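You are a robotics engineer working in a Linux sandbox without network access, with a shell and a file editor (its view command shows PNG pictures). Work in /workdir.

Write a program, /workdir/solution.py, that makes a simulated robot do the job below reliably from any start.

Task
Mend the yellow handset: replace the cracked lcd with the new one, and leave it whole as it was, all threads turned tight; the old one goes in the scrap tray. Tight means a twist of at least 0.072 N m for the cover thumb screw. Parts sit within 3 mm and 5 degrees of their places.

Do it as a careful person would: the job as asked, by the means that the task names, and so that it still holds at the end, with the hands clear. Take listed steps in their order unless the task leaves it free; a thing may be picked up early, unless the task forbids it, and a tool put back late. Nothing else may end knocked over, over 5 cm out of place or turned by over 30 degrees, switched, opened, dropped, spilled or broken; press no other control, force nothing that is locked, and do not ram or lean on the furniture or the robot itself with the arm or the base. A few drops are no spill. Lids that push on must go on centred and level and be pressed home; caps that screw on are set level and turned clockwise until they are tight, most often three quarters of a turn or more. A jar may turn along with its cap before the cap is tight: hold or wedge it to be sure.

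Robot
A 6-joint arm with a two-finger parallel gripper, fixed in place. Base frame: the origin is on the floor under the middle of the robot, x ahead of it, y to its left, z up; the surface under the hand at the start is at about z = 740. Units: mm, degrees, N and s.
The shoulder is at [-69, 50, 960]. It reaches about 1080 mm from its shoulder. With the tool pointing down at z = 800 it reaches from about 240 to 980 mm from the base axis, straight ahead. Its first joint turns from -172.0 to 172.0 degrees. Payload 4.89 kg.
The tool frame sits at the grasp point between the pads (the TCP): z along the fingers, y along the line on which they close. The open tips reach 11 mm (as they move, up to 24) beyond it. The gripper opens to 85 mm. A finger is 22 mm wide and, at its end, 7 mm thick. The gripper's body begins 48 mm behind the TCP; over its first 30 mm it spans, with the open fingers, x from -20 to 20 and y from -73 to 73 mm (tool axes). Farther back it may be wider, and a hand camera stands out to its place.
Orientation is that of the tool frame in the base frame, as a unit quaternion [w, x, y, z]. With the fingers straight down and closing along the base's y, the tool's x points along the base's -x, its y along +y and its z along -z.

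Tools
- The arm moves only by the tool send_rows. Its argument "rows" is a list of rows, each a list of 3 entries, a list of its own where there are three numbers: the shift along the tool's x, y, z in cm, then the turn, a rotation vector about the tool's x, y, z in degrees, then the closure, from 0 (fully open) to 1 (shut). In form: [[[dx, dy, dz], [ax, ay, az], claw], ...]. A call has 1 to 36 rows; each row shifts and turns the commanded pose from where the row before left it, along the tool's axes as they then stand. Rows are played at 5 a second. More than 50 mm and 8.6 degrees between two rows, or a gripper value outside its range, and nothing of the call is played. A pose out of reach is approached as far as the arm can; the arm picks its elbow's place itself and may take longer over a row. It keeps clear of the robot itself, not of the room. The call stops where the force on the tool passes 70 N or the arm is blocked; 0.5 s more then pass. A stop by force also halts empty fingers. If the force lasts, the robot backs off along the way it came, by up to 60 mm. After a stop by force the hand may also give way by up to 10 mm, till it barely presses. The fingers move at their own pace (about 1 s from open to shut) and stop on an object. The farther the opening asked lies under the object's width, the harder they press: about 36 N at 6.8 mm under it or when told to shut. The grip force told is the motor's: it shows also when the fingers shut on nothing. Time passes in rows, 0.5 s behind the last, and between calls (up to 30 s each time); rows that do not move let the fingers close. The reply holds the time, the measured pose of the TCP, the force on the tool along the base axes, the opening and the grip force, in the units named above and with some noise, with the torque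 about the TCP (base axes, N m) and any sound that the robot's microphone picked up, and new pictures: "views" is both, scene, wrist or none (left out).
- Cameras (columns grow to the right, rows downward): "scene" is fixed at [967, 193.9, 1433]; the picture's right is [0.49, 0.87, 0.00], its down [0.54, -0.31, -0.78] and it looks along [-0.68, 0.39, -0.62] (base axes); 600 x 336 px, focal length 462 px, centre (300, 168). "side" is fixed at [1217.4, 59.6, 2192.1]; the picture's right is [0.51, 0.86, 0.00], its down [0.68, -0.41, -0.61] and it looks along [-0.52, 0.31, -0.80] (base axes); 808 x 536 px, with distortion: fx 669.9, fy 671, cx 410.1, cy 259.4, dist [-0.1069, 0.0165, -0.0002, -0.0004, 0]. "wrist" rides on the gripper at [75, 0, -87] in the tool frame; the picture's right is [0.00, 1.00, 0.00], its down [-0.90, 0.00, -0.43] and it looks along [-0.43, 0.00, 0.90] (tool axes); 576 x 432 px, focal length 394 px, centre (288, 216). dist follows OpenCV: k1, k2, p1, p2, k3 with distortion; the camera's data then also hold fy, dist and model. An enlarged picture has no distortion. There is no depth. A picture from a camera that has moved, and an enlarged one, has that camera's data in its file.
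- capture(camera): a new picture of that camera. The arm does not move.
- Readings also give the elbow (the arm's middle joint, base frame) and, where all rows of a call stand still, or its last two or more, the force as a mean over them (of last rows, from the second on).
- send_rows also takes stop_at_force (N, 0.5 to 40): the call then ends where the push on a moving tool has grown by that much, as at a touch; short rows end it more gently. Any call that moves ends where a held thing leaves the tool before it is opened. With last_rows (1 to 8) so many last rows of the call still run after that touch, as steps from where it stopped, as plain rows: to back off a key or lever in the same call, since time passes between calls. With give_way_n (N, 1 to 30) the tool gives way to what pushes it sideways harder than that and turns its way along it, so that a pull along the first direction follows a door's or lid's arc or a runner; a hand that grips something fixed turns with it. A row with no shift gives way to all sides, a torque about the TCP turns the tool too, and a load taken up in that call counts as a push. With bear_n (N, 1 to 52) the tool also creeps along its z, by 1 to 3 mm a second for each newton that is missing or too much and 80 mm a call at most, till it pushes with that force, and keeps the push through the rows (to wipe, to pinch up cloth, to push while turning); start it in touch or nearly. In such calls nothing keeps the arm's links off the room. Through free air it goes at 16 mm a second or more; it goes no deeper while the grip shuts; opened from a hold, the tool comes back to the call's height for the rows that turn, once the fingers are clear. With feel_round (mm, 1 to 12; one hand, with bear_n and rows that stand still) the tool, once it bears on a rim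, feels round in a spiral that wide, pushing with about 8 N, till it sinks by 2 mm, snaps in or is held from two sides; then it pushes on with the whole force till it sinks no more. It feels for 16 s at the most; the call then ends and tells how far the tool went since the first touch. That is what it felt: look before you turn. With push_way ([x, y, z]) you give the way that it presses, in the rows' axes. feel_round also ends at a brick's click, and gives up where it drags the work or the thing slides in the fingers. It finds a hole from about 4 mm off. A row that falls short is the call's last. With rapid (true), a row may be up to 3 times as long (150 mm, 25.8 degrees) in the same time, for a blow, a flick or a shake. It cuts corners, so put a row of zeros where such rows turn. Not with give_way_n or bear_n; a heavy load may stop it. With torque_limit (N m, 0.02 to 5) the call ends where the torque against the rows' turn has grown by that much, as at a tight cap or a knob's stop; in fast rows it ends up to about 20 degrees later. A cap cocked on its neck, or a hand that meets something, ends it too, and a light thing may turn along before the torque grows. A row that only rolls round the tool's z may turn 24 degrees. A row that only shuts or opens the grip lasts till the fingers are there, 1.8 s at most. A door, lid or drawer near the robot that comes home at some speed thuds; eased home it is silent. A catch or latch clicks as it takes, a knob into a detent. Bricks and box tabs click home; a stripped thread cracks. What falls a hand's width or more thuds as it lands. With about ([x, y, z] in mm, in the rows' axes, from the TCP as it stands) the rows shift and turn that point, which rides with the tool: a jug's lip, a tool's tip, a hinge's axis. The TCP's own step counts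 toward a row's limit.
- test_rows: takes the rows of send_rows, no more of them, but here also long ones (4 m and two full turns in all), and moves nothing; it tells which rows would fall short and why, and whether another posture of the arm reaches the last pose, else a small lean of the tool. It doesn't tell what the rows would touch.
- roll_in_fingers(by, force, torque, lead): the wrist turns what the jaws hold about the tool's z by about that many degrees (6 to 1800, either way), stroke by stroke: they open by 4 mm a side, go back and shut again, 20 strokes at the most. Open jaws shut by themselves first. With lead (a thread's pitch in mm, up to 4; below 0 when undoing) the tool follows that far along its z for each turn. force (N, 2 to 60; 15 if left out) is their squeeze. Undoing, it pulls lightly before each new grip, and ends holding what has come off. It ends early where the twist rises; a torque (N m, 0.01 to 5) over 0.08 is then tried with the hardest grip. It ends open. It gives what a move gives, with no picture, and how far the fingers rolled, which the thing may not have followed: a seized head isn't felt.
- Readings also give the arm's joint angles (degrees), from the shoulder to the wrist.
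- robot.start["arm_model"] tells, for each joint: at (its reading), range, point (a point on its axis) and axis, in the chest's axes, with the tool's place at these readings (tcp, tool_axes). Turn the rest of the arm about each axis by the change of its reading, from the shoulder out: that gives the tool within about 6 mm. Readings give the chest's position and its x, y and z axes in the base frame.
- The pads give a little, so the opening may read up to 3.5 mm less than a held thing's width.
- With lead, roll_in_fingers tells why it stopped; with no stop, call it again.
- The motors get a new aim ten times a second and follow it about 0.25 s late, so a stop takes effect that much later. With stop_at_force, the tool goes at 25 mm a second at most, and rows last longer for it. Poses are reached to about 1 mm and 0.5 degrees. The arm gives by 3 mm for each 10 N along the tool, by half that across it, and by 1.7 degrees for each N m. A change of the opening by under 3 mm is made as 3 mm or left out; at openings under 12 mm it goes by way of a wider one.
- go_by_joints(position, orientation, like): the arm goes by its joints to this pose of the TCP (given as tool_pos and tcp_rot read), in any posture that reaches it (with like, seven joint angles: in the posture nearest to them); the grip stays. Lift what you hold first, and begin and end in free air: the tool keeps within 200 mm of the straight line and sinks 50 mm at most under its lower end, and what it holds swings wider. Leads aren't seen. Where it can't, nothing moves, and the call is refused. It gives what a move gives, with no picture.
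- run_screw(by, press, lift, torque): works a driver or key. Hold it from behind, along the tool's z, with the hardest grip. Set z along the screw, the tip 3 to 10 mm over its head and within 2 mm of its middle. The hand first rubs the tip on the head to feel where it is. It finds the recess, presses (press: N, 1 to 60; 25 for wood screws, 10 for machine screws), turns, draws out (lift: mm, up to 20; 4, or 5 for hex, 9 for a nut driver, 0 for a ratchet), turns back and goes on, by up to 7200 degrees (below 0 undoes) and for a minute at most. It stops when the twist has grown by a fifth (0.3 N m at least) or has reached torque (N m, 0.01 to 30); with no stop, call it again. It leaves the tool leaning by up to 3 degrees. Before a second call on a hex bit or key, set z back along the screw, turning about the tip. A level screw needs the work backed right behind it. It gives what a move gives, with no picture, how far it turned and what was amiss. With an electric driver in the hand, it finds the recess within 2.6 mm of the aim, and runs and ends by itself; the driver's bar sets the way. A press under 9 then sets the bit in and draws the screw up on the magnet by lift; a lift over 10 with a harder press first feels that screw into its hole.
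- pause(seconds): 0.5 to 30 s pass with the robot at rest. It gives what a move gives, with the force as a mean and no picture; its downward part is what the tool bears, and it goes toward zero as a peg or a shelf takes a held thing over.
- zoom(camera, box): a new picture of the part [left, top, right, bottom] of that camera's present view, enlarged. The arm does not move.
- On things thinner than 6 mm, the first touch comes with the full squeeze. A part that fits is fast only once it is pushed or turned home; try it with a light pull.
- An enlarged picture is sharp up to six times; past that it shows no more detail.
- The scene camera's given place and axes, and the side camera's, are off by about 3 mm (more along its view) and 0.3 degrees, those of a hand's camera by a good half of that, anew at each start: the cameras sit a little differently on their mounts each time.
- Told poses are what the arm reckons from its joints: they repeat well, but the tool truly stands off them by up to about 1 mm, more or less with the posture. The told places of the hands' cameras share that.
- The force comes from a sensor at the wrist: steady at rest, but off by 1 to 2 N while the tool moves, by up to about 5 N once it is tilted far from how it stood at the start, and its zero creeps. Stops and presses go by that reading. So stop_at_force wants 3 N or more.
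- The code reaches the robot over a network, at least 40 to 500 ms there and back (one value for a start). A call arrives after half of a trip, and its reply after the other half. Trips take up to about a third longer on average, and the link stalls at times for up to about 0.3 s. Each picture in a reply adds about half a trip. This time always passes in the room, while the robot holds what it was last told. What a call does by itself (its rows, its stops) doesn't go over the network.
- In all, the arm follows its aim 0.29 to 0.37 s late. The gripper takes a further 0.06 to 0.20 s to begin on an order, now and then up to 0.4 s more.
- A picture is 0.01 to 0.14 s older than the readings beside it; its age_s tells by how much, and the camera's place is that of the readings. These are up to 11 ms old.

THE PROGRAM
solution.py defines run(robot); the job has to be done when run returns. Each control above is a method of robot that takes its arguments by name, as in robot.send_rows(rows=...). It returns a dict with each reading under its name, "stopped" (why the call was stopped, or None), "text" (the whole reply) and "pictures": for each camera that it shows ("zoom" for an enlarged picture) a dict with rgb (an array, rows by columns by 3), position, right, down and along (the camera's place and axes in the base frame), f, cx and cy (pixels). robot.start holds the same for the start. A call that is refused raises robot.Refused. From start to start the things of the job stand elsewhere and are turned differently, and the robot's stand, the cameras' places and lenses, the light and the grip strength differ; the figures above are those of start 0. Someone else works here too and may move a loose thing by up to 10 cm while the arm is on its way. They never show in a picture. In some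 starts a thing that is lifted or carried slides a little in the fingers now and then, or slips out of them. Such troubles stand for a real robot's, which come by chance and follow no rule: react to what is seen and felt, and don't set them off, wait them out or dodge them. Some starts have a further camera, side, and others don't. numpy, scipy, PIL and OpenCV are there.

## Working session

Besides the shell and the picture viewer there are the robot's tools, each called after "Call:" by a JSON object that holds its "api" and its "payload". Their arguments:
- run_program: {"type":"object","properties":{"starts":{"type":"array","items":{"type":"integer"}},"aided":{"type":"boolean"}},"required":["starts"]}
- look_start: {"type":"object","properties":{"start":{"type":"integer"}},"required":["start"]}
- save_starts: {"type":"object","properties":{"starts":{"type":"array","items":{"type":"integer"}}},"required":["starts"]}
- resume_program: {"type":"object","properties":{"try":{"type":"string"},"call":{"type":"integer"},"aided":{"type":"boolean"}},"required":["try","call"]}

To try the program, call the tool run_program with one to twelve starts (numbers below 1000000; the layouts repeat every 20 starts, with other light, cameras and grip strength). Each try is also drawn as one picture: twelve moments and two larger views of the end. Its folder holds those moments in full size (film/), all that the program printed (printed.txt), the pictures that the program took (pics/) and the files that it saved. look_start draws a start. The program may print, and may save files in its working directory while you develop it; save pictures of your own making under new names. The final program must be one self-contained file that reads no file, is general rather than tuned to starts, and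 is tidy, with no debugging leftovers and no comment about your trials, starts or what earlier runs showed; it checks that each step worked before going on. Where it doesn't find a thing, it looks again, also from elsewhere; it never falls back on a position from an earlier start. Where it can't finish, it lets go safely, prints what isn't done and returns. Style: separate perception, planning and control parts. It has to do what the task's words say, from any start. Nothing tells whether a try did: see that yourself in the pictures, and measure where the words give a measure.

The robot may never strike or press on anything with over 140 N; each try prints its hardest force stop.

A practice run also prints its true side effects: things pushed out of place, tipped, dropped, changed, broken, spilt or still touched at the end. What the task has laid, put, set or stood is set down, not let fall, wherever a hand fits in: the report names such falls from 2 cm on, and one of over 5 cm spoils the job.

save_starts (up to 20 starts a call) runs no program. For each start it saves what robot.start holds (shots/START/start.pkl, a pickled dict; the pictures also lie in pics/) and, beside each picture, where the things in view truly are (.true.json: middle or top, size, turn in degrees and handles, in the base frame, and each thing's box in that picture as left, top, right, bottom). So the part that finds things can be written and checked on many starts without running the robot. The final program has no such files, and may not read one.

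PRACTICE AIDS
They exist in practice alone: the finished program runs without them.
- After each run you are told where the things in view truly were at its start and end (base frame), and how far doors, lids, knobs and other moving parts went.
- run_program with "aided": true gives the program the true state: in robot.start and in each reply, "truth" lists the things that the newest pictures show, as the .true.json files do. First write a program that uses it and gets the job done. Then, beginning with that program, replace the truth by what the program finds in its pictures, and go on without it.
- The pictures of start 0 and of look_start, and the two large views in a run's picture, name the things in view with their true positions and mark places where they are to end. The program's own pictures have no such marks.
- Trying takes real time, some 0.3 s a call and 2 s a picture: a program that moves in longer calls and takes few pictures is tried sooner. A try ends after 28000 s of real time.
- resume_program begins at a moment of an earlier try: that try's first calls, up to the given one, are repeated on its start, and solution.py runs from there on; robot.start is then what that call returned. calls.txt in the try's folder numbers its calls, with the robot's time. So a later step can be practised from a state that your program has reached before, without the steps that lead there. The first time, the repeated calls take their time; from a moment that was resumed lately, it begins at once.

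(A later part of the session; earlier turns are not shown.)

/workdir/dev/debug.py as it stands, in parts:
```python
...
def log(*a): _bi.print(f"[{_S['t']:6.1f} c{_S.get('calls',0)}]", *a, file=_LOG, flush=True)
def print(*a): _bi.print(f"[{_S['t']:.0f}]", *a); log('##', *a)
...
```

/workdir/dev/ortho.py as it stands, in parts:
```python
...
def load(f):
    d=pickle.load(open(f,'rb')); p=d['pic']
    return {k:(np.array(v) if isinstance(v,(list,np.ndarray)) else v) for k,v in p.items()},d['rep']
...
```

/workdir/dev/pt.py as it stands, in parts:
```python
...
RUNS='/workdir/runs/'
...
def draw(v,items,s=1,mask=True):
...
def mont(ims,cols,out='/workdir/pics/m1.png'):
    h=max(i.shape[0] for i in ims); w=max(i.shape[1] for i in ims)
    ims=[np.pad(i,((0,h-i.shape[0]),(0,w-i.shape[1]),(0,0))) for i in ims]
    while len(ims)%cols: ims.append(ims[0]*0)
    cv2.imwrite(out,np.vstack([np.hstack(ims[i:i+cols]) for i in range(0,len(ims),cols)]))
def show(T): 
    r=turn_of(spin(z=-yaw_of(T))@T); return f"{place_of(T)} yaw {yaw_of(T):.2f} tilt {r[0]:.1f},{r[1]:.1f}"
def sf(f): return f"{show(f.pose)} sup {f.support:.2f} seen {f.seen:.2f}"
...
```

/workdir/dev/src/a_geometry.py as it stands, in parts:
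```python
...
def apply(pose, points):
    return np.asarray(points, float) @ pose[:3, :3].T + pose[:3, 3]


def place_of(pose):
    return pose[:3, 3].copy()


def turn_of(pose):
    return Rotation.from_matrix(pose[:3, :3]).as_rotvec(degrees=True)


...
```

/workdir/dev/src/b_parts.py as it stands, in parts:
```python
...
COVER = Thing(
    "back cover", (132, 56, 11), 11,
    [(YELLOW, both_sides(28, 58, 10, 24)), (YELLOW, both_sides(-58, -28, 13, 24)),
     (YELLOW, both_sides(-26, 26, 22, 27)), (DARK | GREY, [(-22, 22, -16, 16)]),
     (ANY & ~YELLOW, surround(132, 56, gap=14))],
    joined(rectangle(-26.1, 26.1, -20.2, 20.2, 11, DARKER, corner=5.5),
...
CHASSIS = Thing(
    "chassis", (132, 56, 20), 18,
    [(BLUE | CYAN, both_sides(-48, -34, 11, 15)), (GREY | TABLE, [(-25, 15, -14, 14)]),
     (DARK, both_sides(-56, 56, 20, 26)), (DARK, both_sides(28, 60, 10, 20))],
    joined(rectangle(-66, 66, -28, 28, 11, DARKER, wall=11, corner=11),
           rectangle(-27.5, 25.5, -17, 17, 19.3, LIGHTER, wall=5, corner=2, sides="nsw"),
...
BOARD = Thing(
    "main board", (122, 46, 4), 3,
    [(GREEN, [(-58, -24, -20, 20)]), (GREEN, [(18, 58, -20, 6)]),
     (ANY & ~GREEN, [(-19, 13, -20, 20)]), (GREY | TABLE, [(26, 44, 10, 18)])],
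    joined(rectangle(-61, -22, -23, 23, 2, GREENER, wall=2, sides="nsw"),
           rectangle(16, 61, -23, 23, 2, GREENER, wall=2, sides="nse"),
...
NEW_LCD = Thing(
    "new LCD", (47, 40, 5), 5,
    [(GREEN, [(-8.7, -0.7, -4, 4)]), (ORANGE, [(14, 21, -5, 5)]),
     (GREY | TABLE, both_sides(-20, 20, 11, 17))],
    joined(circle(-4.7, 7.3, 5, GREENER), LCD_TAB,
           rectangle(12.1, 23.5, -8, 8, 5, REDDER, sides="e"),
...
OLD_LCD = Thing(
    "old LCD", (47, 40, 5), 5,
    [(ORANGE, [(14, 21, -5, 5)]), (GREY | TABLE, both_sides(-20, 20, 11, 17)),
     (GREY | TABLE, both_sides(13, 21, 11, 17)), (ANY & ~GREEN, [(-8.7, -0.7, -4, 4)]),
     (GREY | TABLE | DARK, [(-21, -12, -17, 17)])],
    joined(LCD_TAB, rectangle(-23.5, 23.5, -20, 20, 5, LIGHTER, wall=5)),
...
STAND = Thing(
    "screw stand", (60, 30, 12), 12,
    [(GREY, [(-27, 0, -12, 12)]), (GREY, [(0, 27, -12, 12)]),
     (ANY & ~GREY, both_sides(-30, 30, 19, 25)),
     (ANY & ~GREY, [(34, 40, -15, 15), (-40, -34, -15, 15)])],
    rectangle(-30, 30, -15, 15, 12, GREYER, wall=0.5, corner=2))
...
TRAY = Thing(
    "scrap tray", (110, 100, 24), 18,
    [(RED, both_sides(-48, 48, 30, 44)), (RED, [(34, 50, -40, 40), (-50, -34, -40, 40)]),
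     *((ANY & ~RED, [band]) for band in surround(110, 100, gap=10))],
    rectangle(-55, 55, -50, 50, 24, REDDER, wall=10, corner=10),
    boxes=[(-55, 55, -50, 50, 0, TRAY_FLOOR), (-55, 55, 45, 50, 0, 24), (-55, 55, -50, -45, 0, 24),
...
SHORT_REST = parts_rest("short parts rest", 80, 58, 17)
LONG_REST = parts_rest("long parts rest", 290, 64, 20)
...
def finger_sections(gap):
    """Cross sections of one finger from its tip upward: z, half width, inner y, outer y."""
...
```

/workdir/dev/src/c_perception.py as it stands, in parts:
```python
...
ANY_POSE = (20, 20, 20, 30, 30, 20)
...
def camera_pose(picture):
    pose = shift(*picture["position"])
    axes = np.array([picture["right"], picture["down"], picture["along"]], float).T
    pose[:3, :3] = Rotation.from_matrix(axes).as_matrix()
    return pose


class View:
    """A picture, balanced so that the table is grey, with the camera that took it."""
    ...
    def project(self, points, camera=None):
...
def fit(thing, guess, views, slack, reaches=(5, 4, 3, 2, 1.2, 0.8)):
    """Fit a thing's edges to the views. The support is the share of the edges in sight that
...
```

View /workdir/dev/leaf.png

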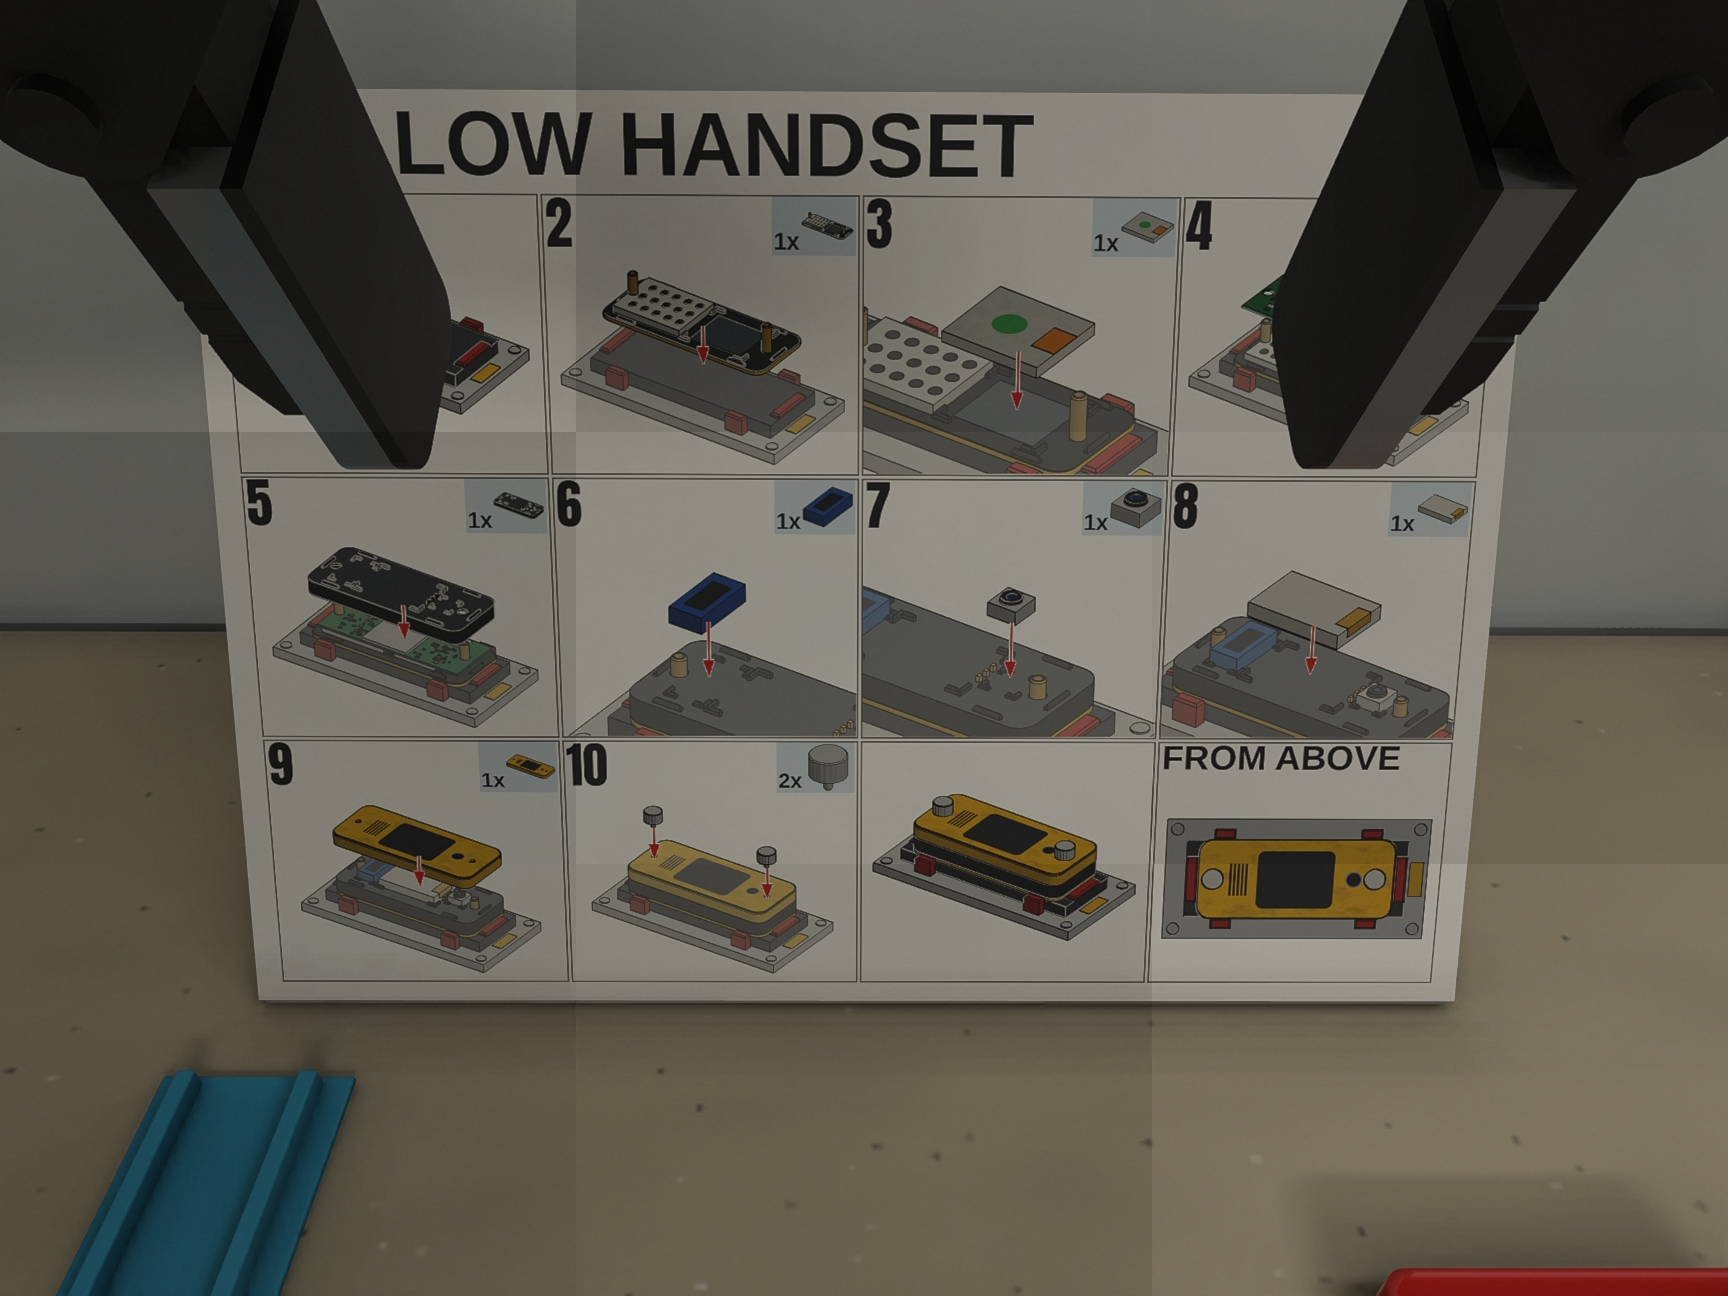

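```bash
cd /workdir; cat >> dev/pt.py <<'EOF'
def lv(run,n,corr=None):
    d=pickle.load(open(f'{RUNS}{run}/v{n:03d}.pkl','rb')); p=d['pic']; told=camera_pose(p)
    v=View(p,d['pose'] if corr is None else told@corr,d['tint']); v.raw=p['rgb']; v.d=d; v.tool=d['tool']; v.told=told
    v.clear=np.unpackbits(d['clear'])[:v.clear.size].reshape(v.clear.shape); v.truth={t['name']:t for t in d['truth'] or []}; return v
def collected(run):
    out={}
    for l in open(f'{RUNS}{run}/log.txt'):
        if 'COLLECTED' in l:
            w=l.split('COLLECTED ')[1].strip(); out.setdefault(w[:-5],[]).append(int(w[-3:]))
    return out
THINGS={t.name:t for t in (COVER,CHASSIS,BOARD,NEW_LCD,OLD_LCD,STAND,TRAY,SHORT_REST,LONG_REST)}
EOF
cat > dev/t5.py <<'EOF'
exec(open('/workdir/dev/pt.py').read())
for s in (0,2,3,9):
    run=f'017_start{s}'; c=collected(run); print(run,c)
    vs=[lv(run,n) for n in c['back cover']]; corr=vs[0].d['corr']; M=vs[0].d['mount']
    print(' corr',place_of(corr),turn_of(corr),' in tool axes',M[:3,:3]@place_of(corr),M[:3,:3]@turn_of(corr), 'mount',place_of(M))
    g=vs[0].d['poses']['back cover']; print(' seat',show(g))
    for v in vs: print('   ',sf(fit(COVER,g,[v],(20,20,.01,.01,.01,20))),'|',sf(fit(COVER,g,[v],ANY_POSE)))
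EOF
python dev/t5.py
```

```text
017_start0 {'back cover': [23, 24, 25, 26], 'chassis': [31, 32, 33, 34], 'main board': [46, 47, 48, 49], 'old LCD': [56, 57, 58, 59]}
 corr [-0.74 -0.12 -0.11] [-0.03  0.1   0.07]  in tool axes [ 0.16 -0.74 -0.05] [-0.11 -0.03  0.02] mount [ 75.7   -0.92 -87.9 ]
 seat [389.4  554.25 772.13] yaw 0.04 tilt 0.0,0.0
    [388.98 553.95 772.13] yaw 0.14 tilt -0.0,-0.0 sup 0.96 seen 0.93 | [389.4  553.94 772.98] yaw 0.16 tilt -0.2,-0.6 sup 0.97 seen 0.93
    [389.29 554.3  772.13] yaw 0.03 tilt 0.0,-0.0 sup 0.87 seen 0.80 | [389.52 553.75 773.13] yaw -0.39 tilt -0.3,-0.7 sup 0.97 seen 0.80
    [389.8  553.92 772.13] yaw 0.10 tilt 0.0,-0.0 sup 0.87 seen 0.93 | [389.73 553.91 772.92] yaw 0.09 tilt 0.4,-0.5 sup 0.99 seen 0.93
    [389.17 553.62 772.13] yaw -0.01 tilt -0.0,-0.0 sup 0.87 seen 0.80 | [389.38 554.23 773.31] yaw 0.69 tilt 0.4,-1.3 sup 1.00 seen 0.80
017_start2 {'back cover': [32, 33, 34, 35], 'chassis': [40, 41, 42, 43], 'main board': [50, 51, 52, 53], 'old LCD': [58, 59, 60, 61]}
 corr [ 2.58 -0.19  0.68] [0.12 0.23 0.09]  in tool axes [-0.12  2.58  0.69] [-0.25  0.12 -0.02] mount [ 75.68   0.7  -87.45]
 seat [439.01 556.06 771.34] yaw -0.17 tilt 0.0,0.0
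    [437.86 556.19 771.34] yaw -0.07 tilt 0.0,-0.0 sup 0.97 seen 0.93 | [438.21 556.16 772.04] yaw -0.08 tilt -0.1,-0.6 sup 0.98 seen 0.93
    [438.52 556.19 771.34] yaw -0.14 tilt 0.0,-0.0 sup 0.87 seen 0.80 | [438.71 555.65 772.34] yaw -0.55 tilt -0.3,-0.7 sup 0.99 seen 0.80
    [438.42 555.87 771.34] yaw -0.08 tilt -0.0,-0.0 sup 0.89 seen 0.93 | [438.32 555.93 772.1 ] yaw -0.08 tilt 0.5,-0.3 sup 0.98 seen 0.93
    [438.16 555.9  771.34] yaw -0.21 tilt 0.0,-0.0 sup 0.88 seen 0.80 | [438.39 556.45 772.38] yaw 0.48 tilt 0.7,-1.2 sup 1.00 seen 0.80
017_start3 {'back cover': [21, 22, 23, 24], 'chassis': [29, 30, 31, 32], 'main board': [41, 42, 43, 44]}
 corr [ 0.18 -1.07  1.19] [0.09 0.26 0.12]  in tool axes [0.45 0.18 1.53] [-0.28  0.09 -0.01] mount [ 73.8  -0.7 -88.1]
 seat [103.17 753.04 771.84] yaw -45.01 tilt 0.0,0.0
    [102.96 753.32 771.84] yaw -45.02 tilt -0.0,-0.0 sup 0.86 seen 0.80 | [103.96 753.61 773.63] yaw -44.41 tilt 1.0,-1.2 sup 0.95 seen 0.80
    [102.89 753.1  771.84] yaw -44.92 tilt 0.0,-0.0 sup 0.95 seen 0.93 | [103.04 752.85 772.46] yaw -44.97 tilt 0.0,-0.5 sup 0.96 seen 0.93
    [102.87 753.63 771.84] yaw -45.07 tilt 0.0,0.0 sup 0.85 seen 0.80 | [102.41 752.94 773.37] yaw -45.11 tilt -0.5,0.0 sup 0.87 seen 0.80
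    [103.38 753.43 771.84] yaw -44.93 tilt -0.0,-0.0 sup 0.87 seen 0.93 | [103.45 753.77 773.1 ] yaw -44.88 tilt 1.4,-0.4 sup 0.96 seen 1.00
017_start9 {'back cover': [21, 22, 23, 24], 'chassis': [29, 30, 31, 32], 'main board': [41, 42, 43, 44], 'old LCD': [51, 52, 53, 54], 'new LCD': [60, 61, 62, 63]}
 corr [-0.24  0.43 -1.  ] [-0.03  0.07  0.05]  in tool axes [ 0.04 -0.24 -1.08] [-0.08 -0.03  0.01] mount [ 76.52   0.3  -87.65]
 seat [604.28 461.31 772.72] yaw -90.08 tilt 0.0,0.0
    [604.16 461.71 772.72] yaw -90.25 tilt -0.0,-0.0 sup 0.88 seen 0.80 | [604.88 461.34 774.17] yaw -89.55 tilt 0.7,-1.3 sup 0.99 seen 0.80
    [604.3  461.86 772.73] yaw -90.15 tilt 0.0,-0.0 sup 0.98 seen 0.93 | [604.24 461.6  773.31] yaw -90.19 tilt 0.1,-0.4 sup 0.98 seen 0.93
    [604.47 461.69 772.72] yaw -90.32 tilt 0.0,-0.0 sup 0.89 seen 0.80 | [604.38 461.61 772.88] yaw -90.66 tilt 0.5,-0.6 sup 0.95 seen 0.80
    [604.48 461.48 772.73] yaw -90.12 tilt -0.0,-0.0 sup 0.87 seen 0.93 | [604.59 461.59 773.57] yaw -90.11 tilt 0.4,-0.3 sup 0.98 seen 0.93
```

```bash
cd /workdir; cat > dev/t6.py <<'EOF'
exec(open('/workdir/dev/pt.py').read())
ims=[]
for run,n in (('017_start0',27),('017_start0',28),('017_start0',29),('017_start2',36)):
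    v=lv(run,n); gap=v.d['gap']; s=2
    im=draw(v,[],s,mask=False)
    sec=finger_sections(gap)
    for side in (1,-1):
        for a,b in ((0,1),(1,2)):
            for x in (-11,11):
                P=[(x,side*sec[i,2],sec[i,0]) for i in (a,b)]; q=((v.project(apply(v.tool,P))+.5)*s-.5).round().astype(int); cv2.line(im,tuple(q[0]),tuple(q[1]),(0,255,0),1)
        P=[(x,side*sec[0,2],sec[0,0]) for x in (-11,11)]; q=((v.project(apply(v.tool,P))+.5)*s-.5).round().astype(int); cv2.line(im,tuple(q[0]),tuple(q[1]),(0,255,0),1)
    ims.append(im[400:,150:1000])
mont(ims,2)
EOF
python dev/t6.py
```

```text
(no output)
```

View /workdir/pics/m1.png

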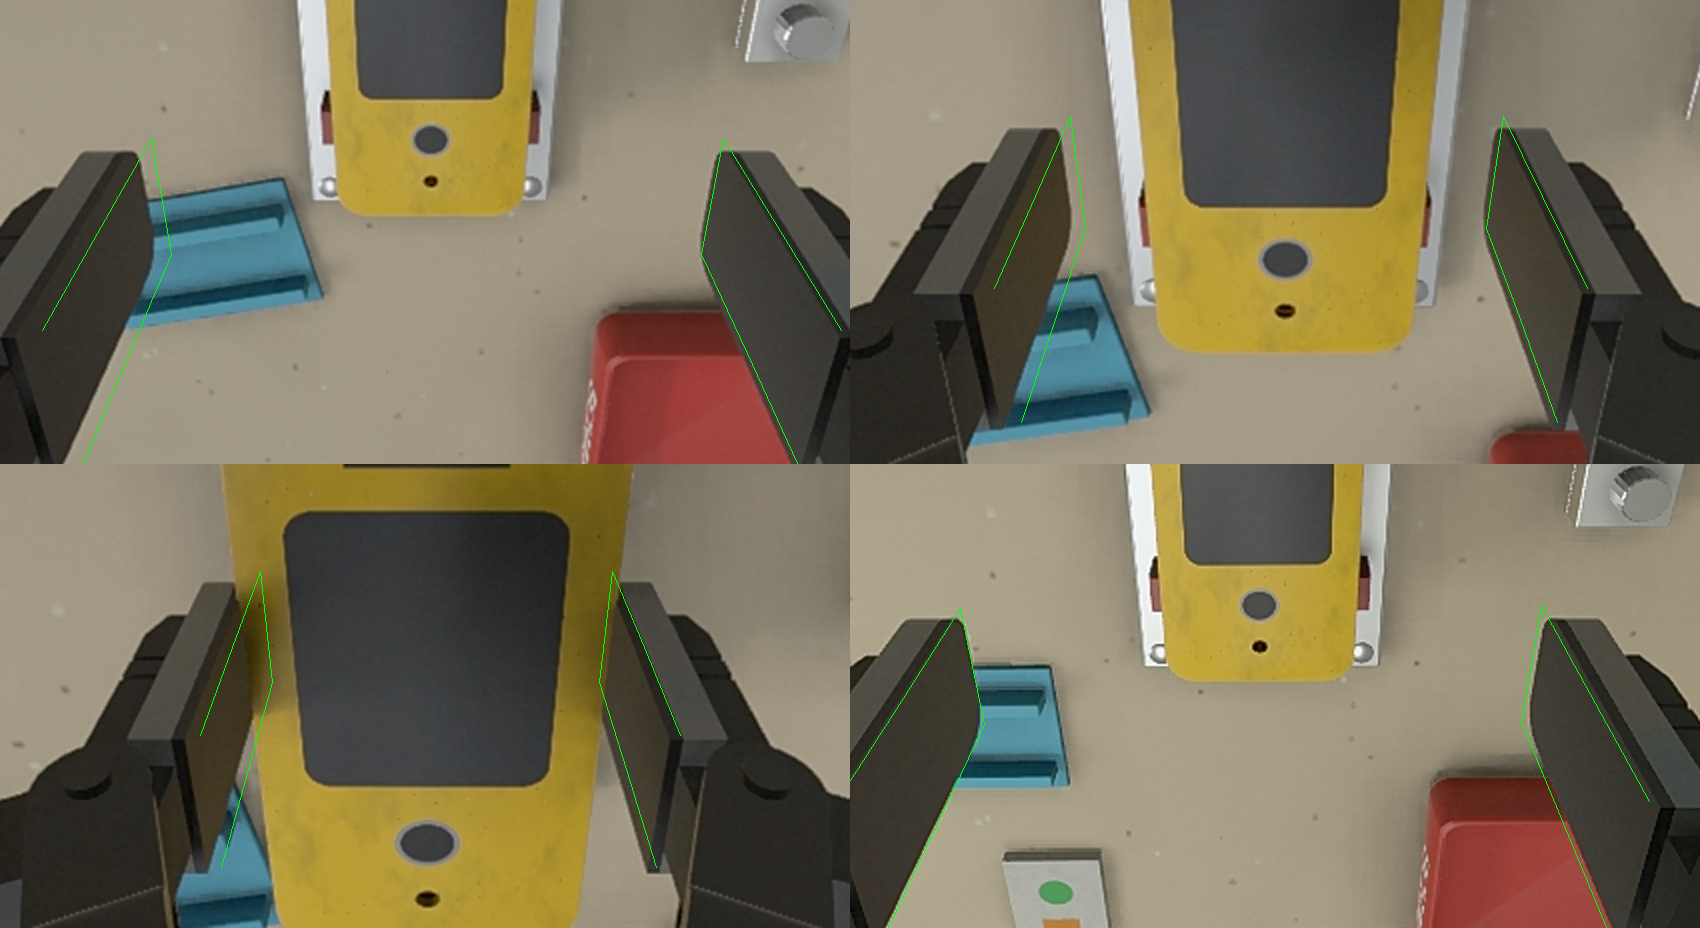

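```bash
cd /workdir; cat > solution.py <<'EOF'
import numpy as np
def run(robot):
    print([k for k in robot.start])
    c=1-7/85
    for i in range(11):
        r=robot.send_rows(rows=[[[0,0,0],[0,0,-15],c]]*2+[[[0,0,0],[0,0,0],c]]*3)
        print(r['joint angles'][6],r['tool_pos'],r['wrist_force'],r['torque'],r['finger_gap'])
EOF
sed -n 55,62p runs/017_start0/calls.txt | cut -c1-150
```

```text
55 91.5 s send_rows
56 92.4 s send_rows
57 94.9 s send_rows
58 96.3 s send_rows
59 100.0 s send_rows
60 101.1 s send_rows
61 102.0 s send_rows
62 105.7 s send_rows
```

Call:
{"api": "resume_program", "payload": {"try": "017_start0", "call": 68, "aided": true}}

```text
start 0: the program ran to its end; ended at 136 s after 11 calls; force stops 0; side effects: hs screw0 is still touched; picture: runs/018_start0/film.png
truly, at the start (base frame, mm): new lcd middle [498.0, 438.0, 754.0], turned 159.0 degrees; handset chassis middle [390.0, 555.0, 768.0], turned 0.0 degrees; handset back cover middle [390.0, 555.0, 778.0], turned 0.0 degrees; handset front cover middle [390.0, 555.0, 770.0], turned 0.0 degrees; cover thumb screw middle [334.0, 555.0, 784.0], turned 0.0 degrees; cover thumb screw middle [443.0, 555.0, 784.0], turned 0.0 degrees; scrap top [590.0, 670.0, 744.0], turned 0.0 degrees; parts rest middle [190.0, 645.0, 746.0], turned 0.0 degrees; screw stand middle [390.0, 670.0, 746.0], turned 0.0 degrees; leaflet middle [390.0, 914.0, 873.0], turned 0.0 degrees
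truly, at the end (base frame, mm): new lcd middle [497.0, 363.0, 742.0], turned 180.0 degrees; handset chassis middle [390.0, 555.0, 768.0], turned 0.0 degrees; handset back cover middle [390.0, 555.0, 778.0], turned 0.0 degrees; handset front cover middle [390.0, 555.0, 770.0], turned 0.0 degrees; cover thumb screw middle [334.0, 555.0, 786.0], turned -90.0 degrees; cover thumb screw middle [443.0, 555.0, 784.0], turned 0.0 degrees; scrap top [590.0, 670.0, 744.0], turned 0.0 degrees; screw stand middle [390.0, 670.0, 746.0], turned 0.0 degrees; parts rest middle [190.0, 645.0, 746.0], turned 0.0 degrees; parts rest middle [508.0, 469.0, 746.0], turned 11.0 degrees; scrap tray middle [590.0, 670.0, 752.0], turned 0.0 degrees; leaflet middle [390.0, 914.0, 873.0], turned 0.0 degrees
['stopped', 'text', 't', 'tool_pos', 'tcp_rot', 'wrist_force', 'mean force', 'torque', 'finger_gap', 'finger_force', 'joint angles', 'elbow', "joints allow a turn about the tool's z of", 'chest position', 'chest axes', 'truth', 'pictures', 'arm_model']
135.4 [334.2, 554.1, 810.3] [3.3, -1.4, 0.0] [0.0, -0.02, -0.02] 14.8
105.5 [334.8, 554.5, 810.3] [4.3, 1.6, -0.2] [-0.03, -0.07, -0.01] 14.8
75.3 [335.1, 554.9, 810.4] [4.4, 1.6, 0.3] [0.11, -0.12, 0.0] 14.8
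45.2 [335.1, 555.2, 810.5] [5.3, 4.4, 0.0] [0.11, -0.13, 0.01] 14.8
15.2 [334.9, 555.7, 810.5] [4.6, 4.1, 0.6] [0.05, -0.17, 0.01] 14.8
-14.8 [334.6, 556.0, 810.4] [2.3, 5.1, 1.1] [0.04, -0.11, 0.01] 14.8
-44.8 [334.2, 556.1, 810.4] [2.6, 4.9, 1.5] [0.03, -0.11, -0.01] 14.8
-74.6 [333.7, 555.8, 810.7] [3.0, 4.0, 1.1] [0.12, 0.02, 0.0] 14.8
-104.8 [333.4, 555.5, 810.7] [2.6, 3.3, 1.8] [-0.07, 0.05, 0.01] 14.8
-134.8 [333.5, 555.0, 810.7] [1.6, 2.7, 3.0] [0.07, -0.1, -0.01] 14.8
-165.0 [333.7, 554.6, 810.8] [0.6, 0.5, 2.9] [-0.02, -0.04, -0.01] 14.8
```

```bash
cd /workdir; cat > dev/t7.py <<'EOF'
exec(open('/workdir/dev/pt.py').read())
seen={}
for s in (0,2,3,9):
    for f in sorted(glob.glob(f'{RUNS}017_start{s}/v*.pkl')):
        d=pickle.load(open(f,'rb'))
        for t in d['truth'] or []:
            seen.setdefault(t['name'],set()).add((tuple(t.get('size',[])),t.get('centre',[0,0,0])[2]))
            last=t
for k,v in seen.items(): print(k,sorted(v)[:14])
print(last)
ims=[]
run='017_start2'; c=collected(run)
for name,ns in c.items():
    for n in ns[:1]+ns[2:3]:
        v=lv(run,n); ims.append(draw(v,[],2,mask=False)[:620,330:830])
mont(ims,4)
EOF
python dev/t7.py
```

```text
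new lcd [((47.0, 40.0, 5.0), 742.0), ((47.0, 40.0, 5.0), 754.0), ((47.0, 40.0, 5.0), 763.0), ((47.0, 40.0, 5.0), 764.0), ((47.0, 40.0, 5.0), 765.0), ((47.0, 40.0, 5.0), 766.0), ((47.0, 40.0, 5.0), 791.0)]
handset chassis [((132.0, 56.0, 14.0), 747.0), ((132.0, 56.0, 14.0), 767.0), ((132.0, 56.0, 14.0), 768.0), ((132.0, 56.0, 14.0), 777.0), ((132.0, 56.0, 14.0), 795.0)]
handset back cover [((132.0, 56.0, 11.0), 745.0), ((132.0, 56.0, 11.0), 768.0), ((132.0, 56.0, 11.0), 777.0), ((132.0, 56.0, 11.0), 778.0), ((132.0, 56.0, 11.0), 793.0), ((132.0, 56.0, 11.0), 794.0), ((132.0, 56.0, 11.0), 796.0)]
handset front cover [((132.0, 56.0, 23.0), 770.0), ((132.0, 56.0, 23.0), 771.0)]
cover thumb screw [((15.0, 15.0, 16.0), 753.0), ((15.0, 15.0, 16.0), 784.0)]
scrap [((104.0, 94.0), 0)]
parts rest [((58.0, 80.0, 12.0), 746.0), ((64.0, 290.0, 12.0), 746.0), ((72.0, 260.0, 12.0), 746.0)]
screw stand [((60.0, 30.0, 12.0), 746.0)]
scrap tray [((110.0, 100.0, 24.0), 752.0)]
leaflet [((420.0, 193.0, 265.0), 873.0)]
replacement screen [((124.0, 58.0, 2.0), 753.0)]
open phone body [((124.0, 58.0, 6.0), 755.0)]
slim battery [((65.0, 36.0, 4.0), 754.0)]
loudspeaker [((16.0, 32.0, 8.0), 756.0), ((16.0, 32.0, 8.0), 776.0), ((16.0, 32.0, 8.0), 777.0), ((16.0, 32.0, 8.0), 785.0), ((16.0, 32.0, 8.0), 803.0), ((16.0, 32.0, 8.0), 804.0)]
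handset battery [((53.0, 34.0, 8.0), 755.0), ((53.0, 34.0, 8.0), 775.0), ((53.0, 34.0, 8.0), 776.0), ((53.0, 34.0, 8.0), 777.0), ((53.0, 34.0, 8.0), 785.0), ((53.0, 34.0, 8.0), 803.0)]
handset camera [((14.0, 14.0, 8.0), 756.0), ((14.0, 14.0, 8.0), 775.0), ((14.0, 14.0, 8.0), 776.0), ((14.0, 14.0, 8.0), 777.0), ((14.0, 14.0, 8.0), 785.0), ((14.0, 14.0, 8.0), 803.0)]
handset main board [((122.0, 46.0, 4.0), 742.0), ((122.0, 46.0, 4.0), 747.0), ((122.0, 46.0, 4.0), 764.0), ((122.0, 46.0, 4.0), 765.0), ((122.0, 46.0, 4.0), 768.0), ((122.0, 46.0, 4.0), 769.0), ((122.0, 46.0, 4.0), 774.0), ((122.0, 46.0, 4.0), 790.0), ((122.0, 46.0, 4.0), 791.0)]
cracked lcd [((47.0, 40.0, 5.0), 746.0), ((47.0, 40.0, 5.0), 764.0), ((47.0, 40.0, 5.0), 765.0), ((47.0, 40.0, 5.0), 775.0), ((47.0, 40.0, 5.0), 778.0), ((47.0, 40.0, 5.0), 779.0), ((47.0, 40.0, 5.0), 790.0), ((47.0, 40.0, 5.0), 792.0)]
thumb nut [((24.0, 24.0, 14.0), 747.0)]
{'name': 'leaflet', 'centre': [916.0, 372.0, 873.0], 'size': [420.0, 193.0, 265.0], 'yaw': -102.0, 'tilt': 0, 'foot_top_z': [740.0, 1005.0]}
```

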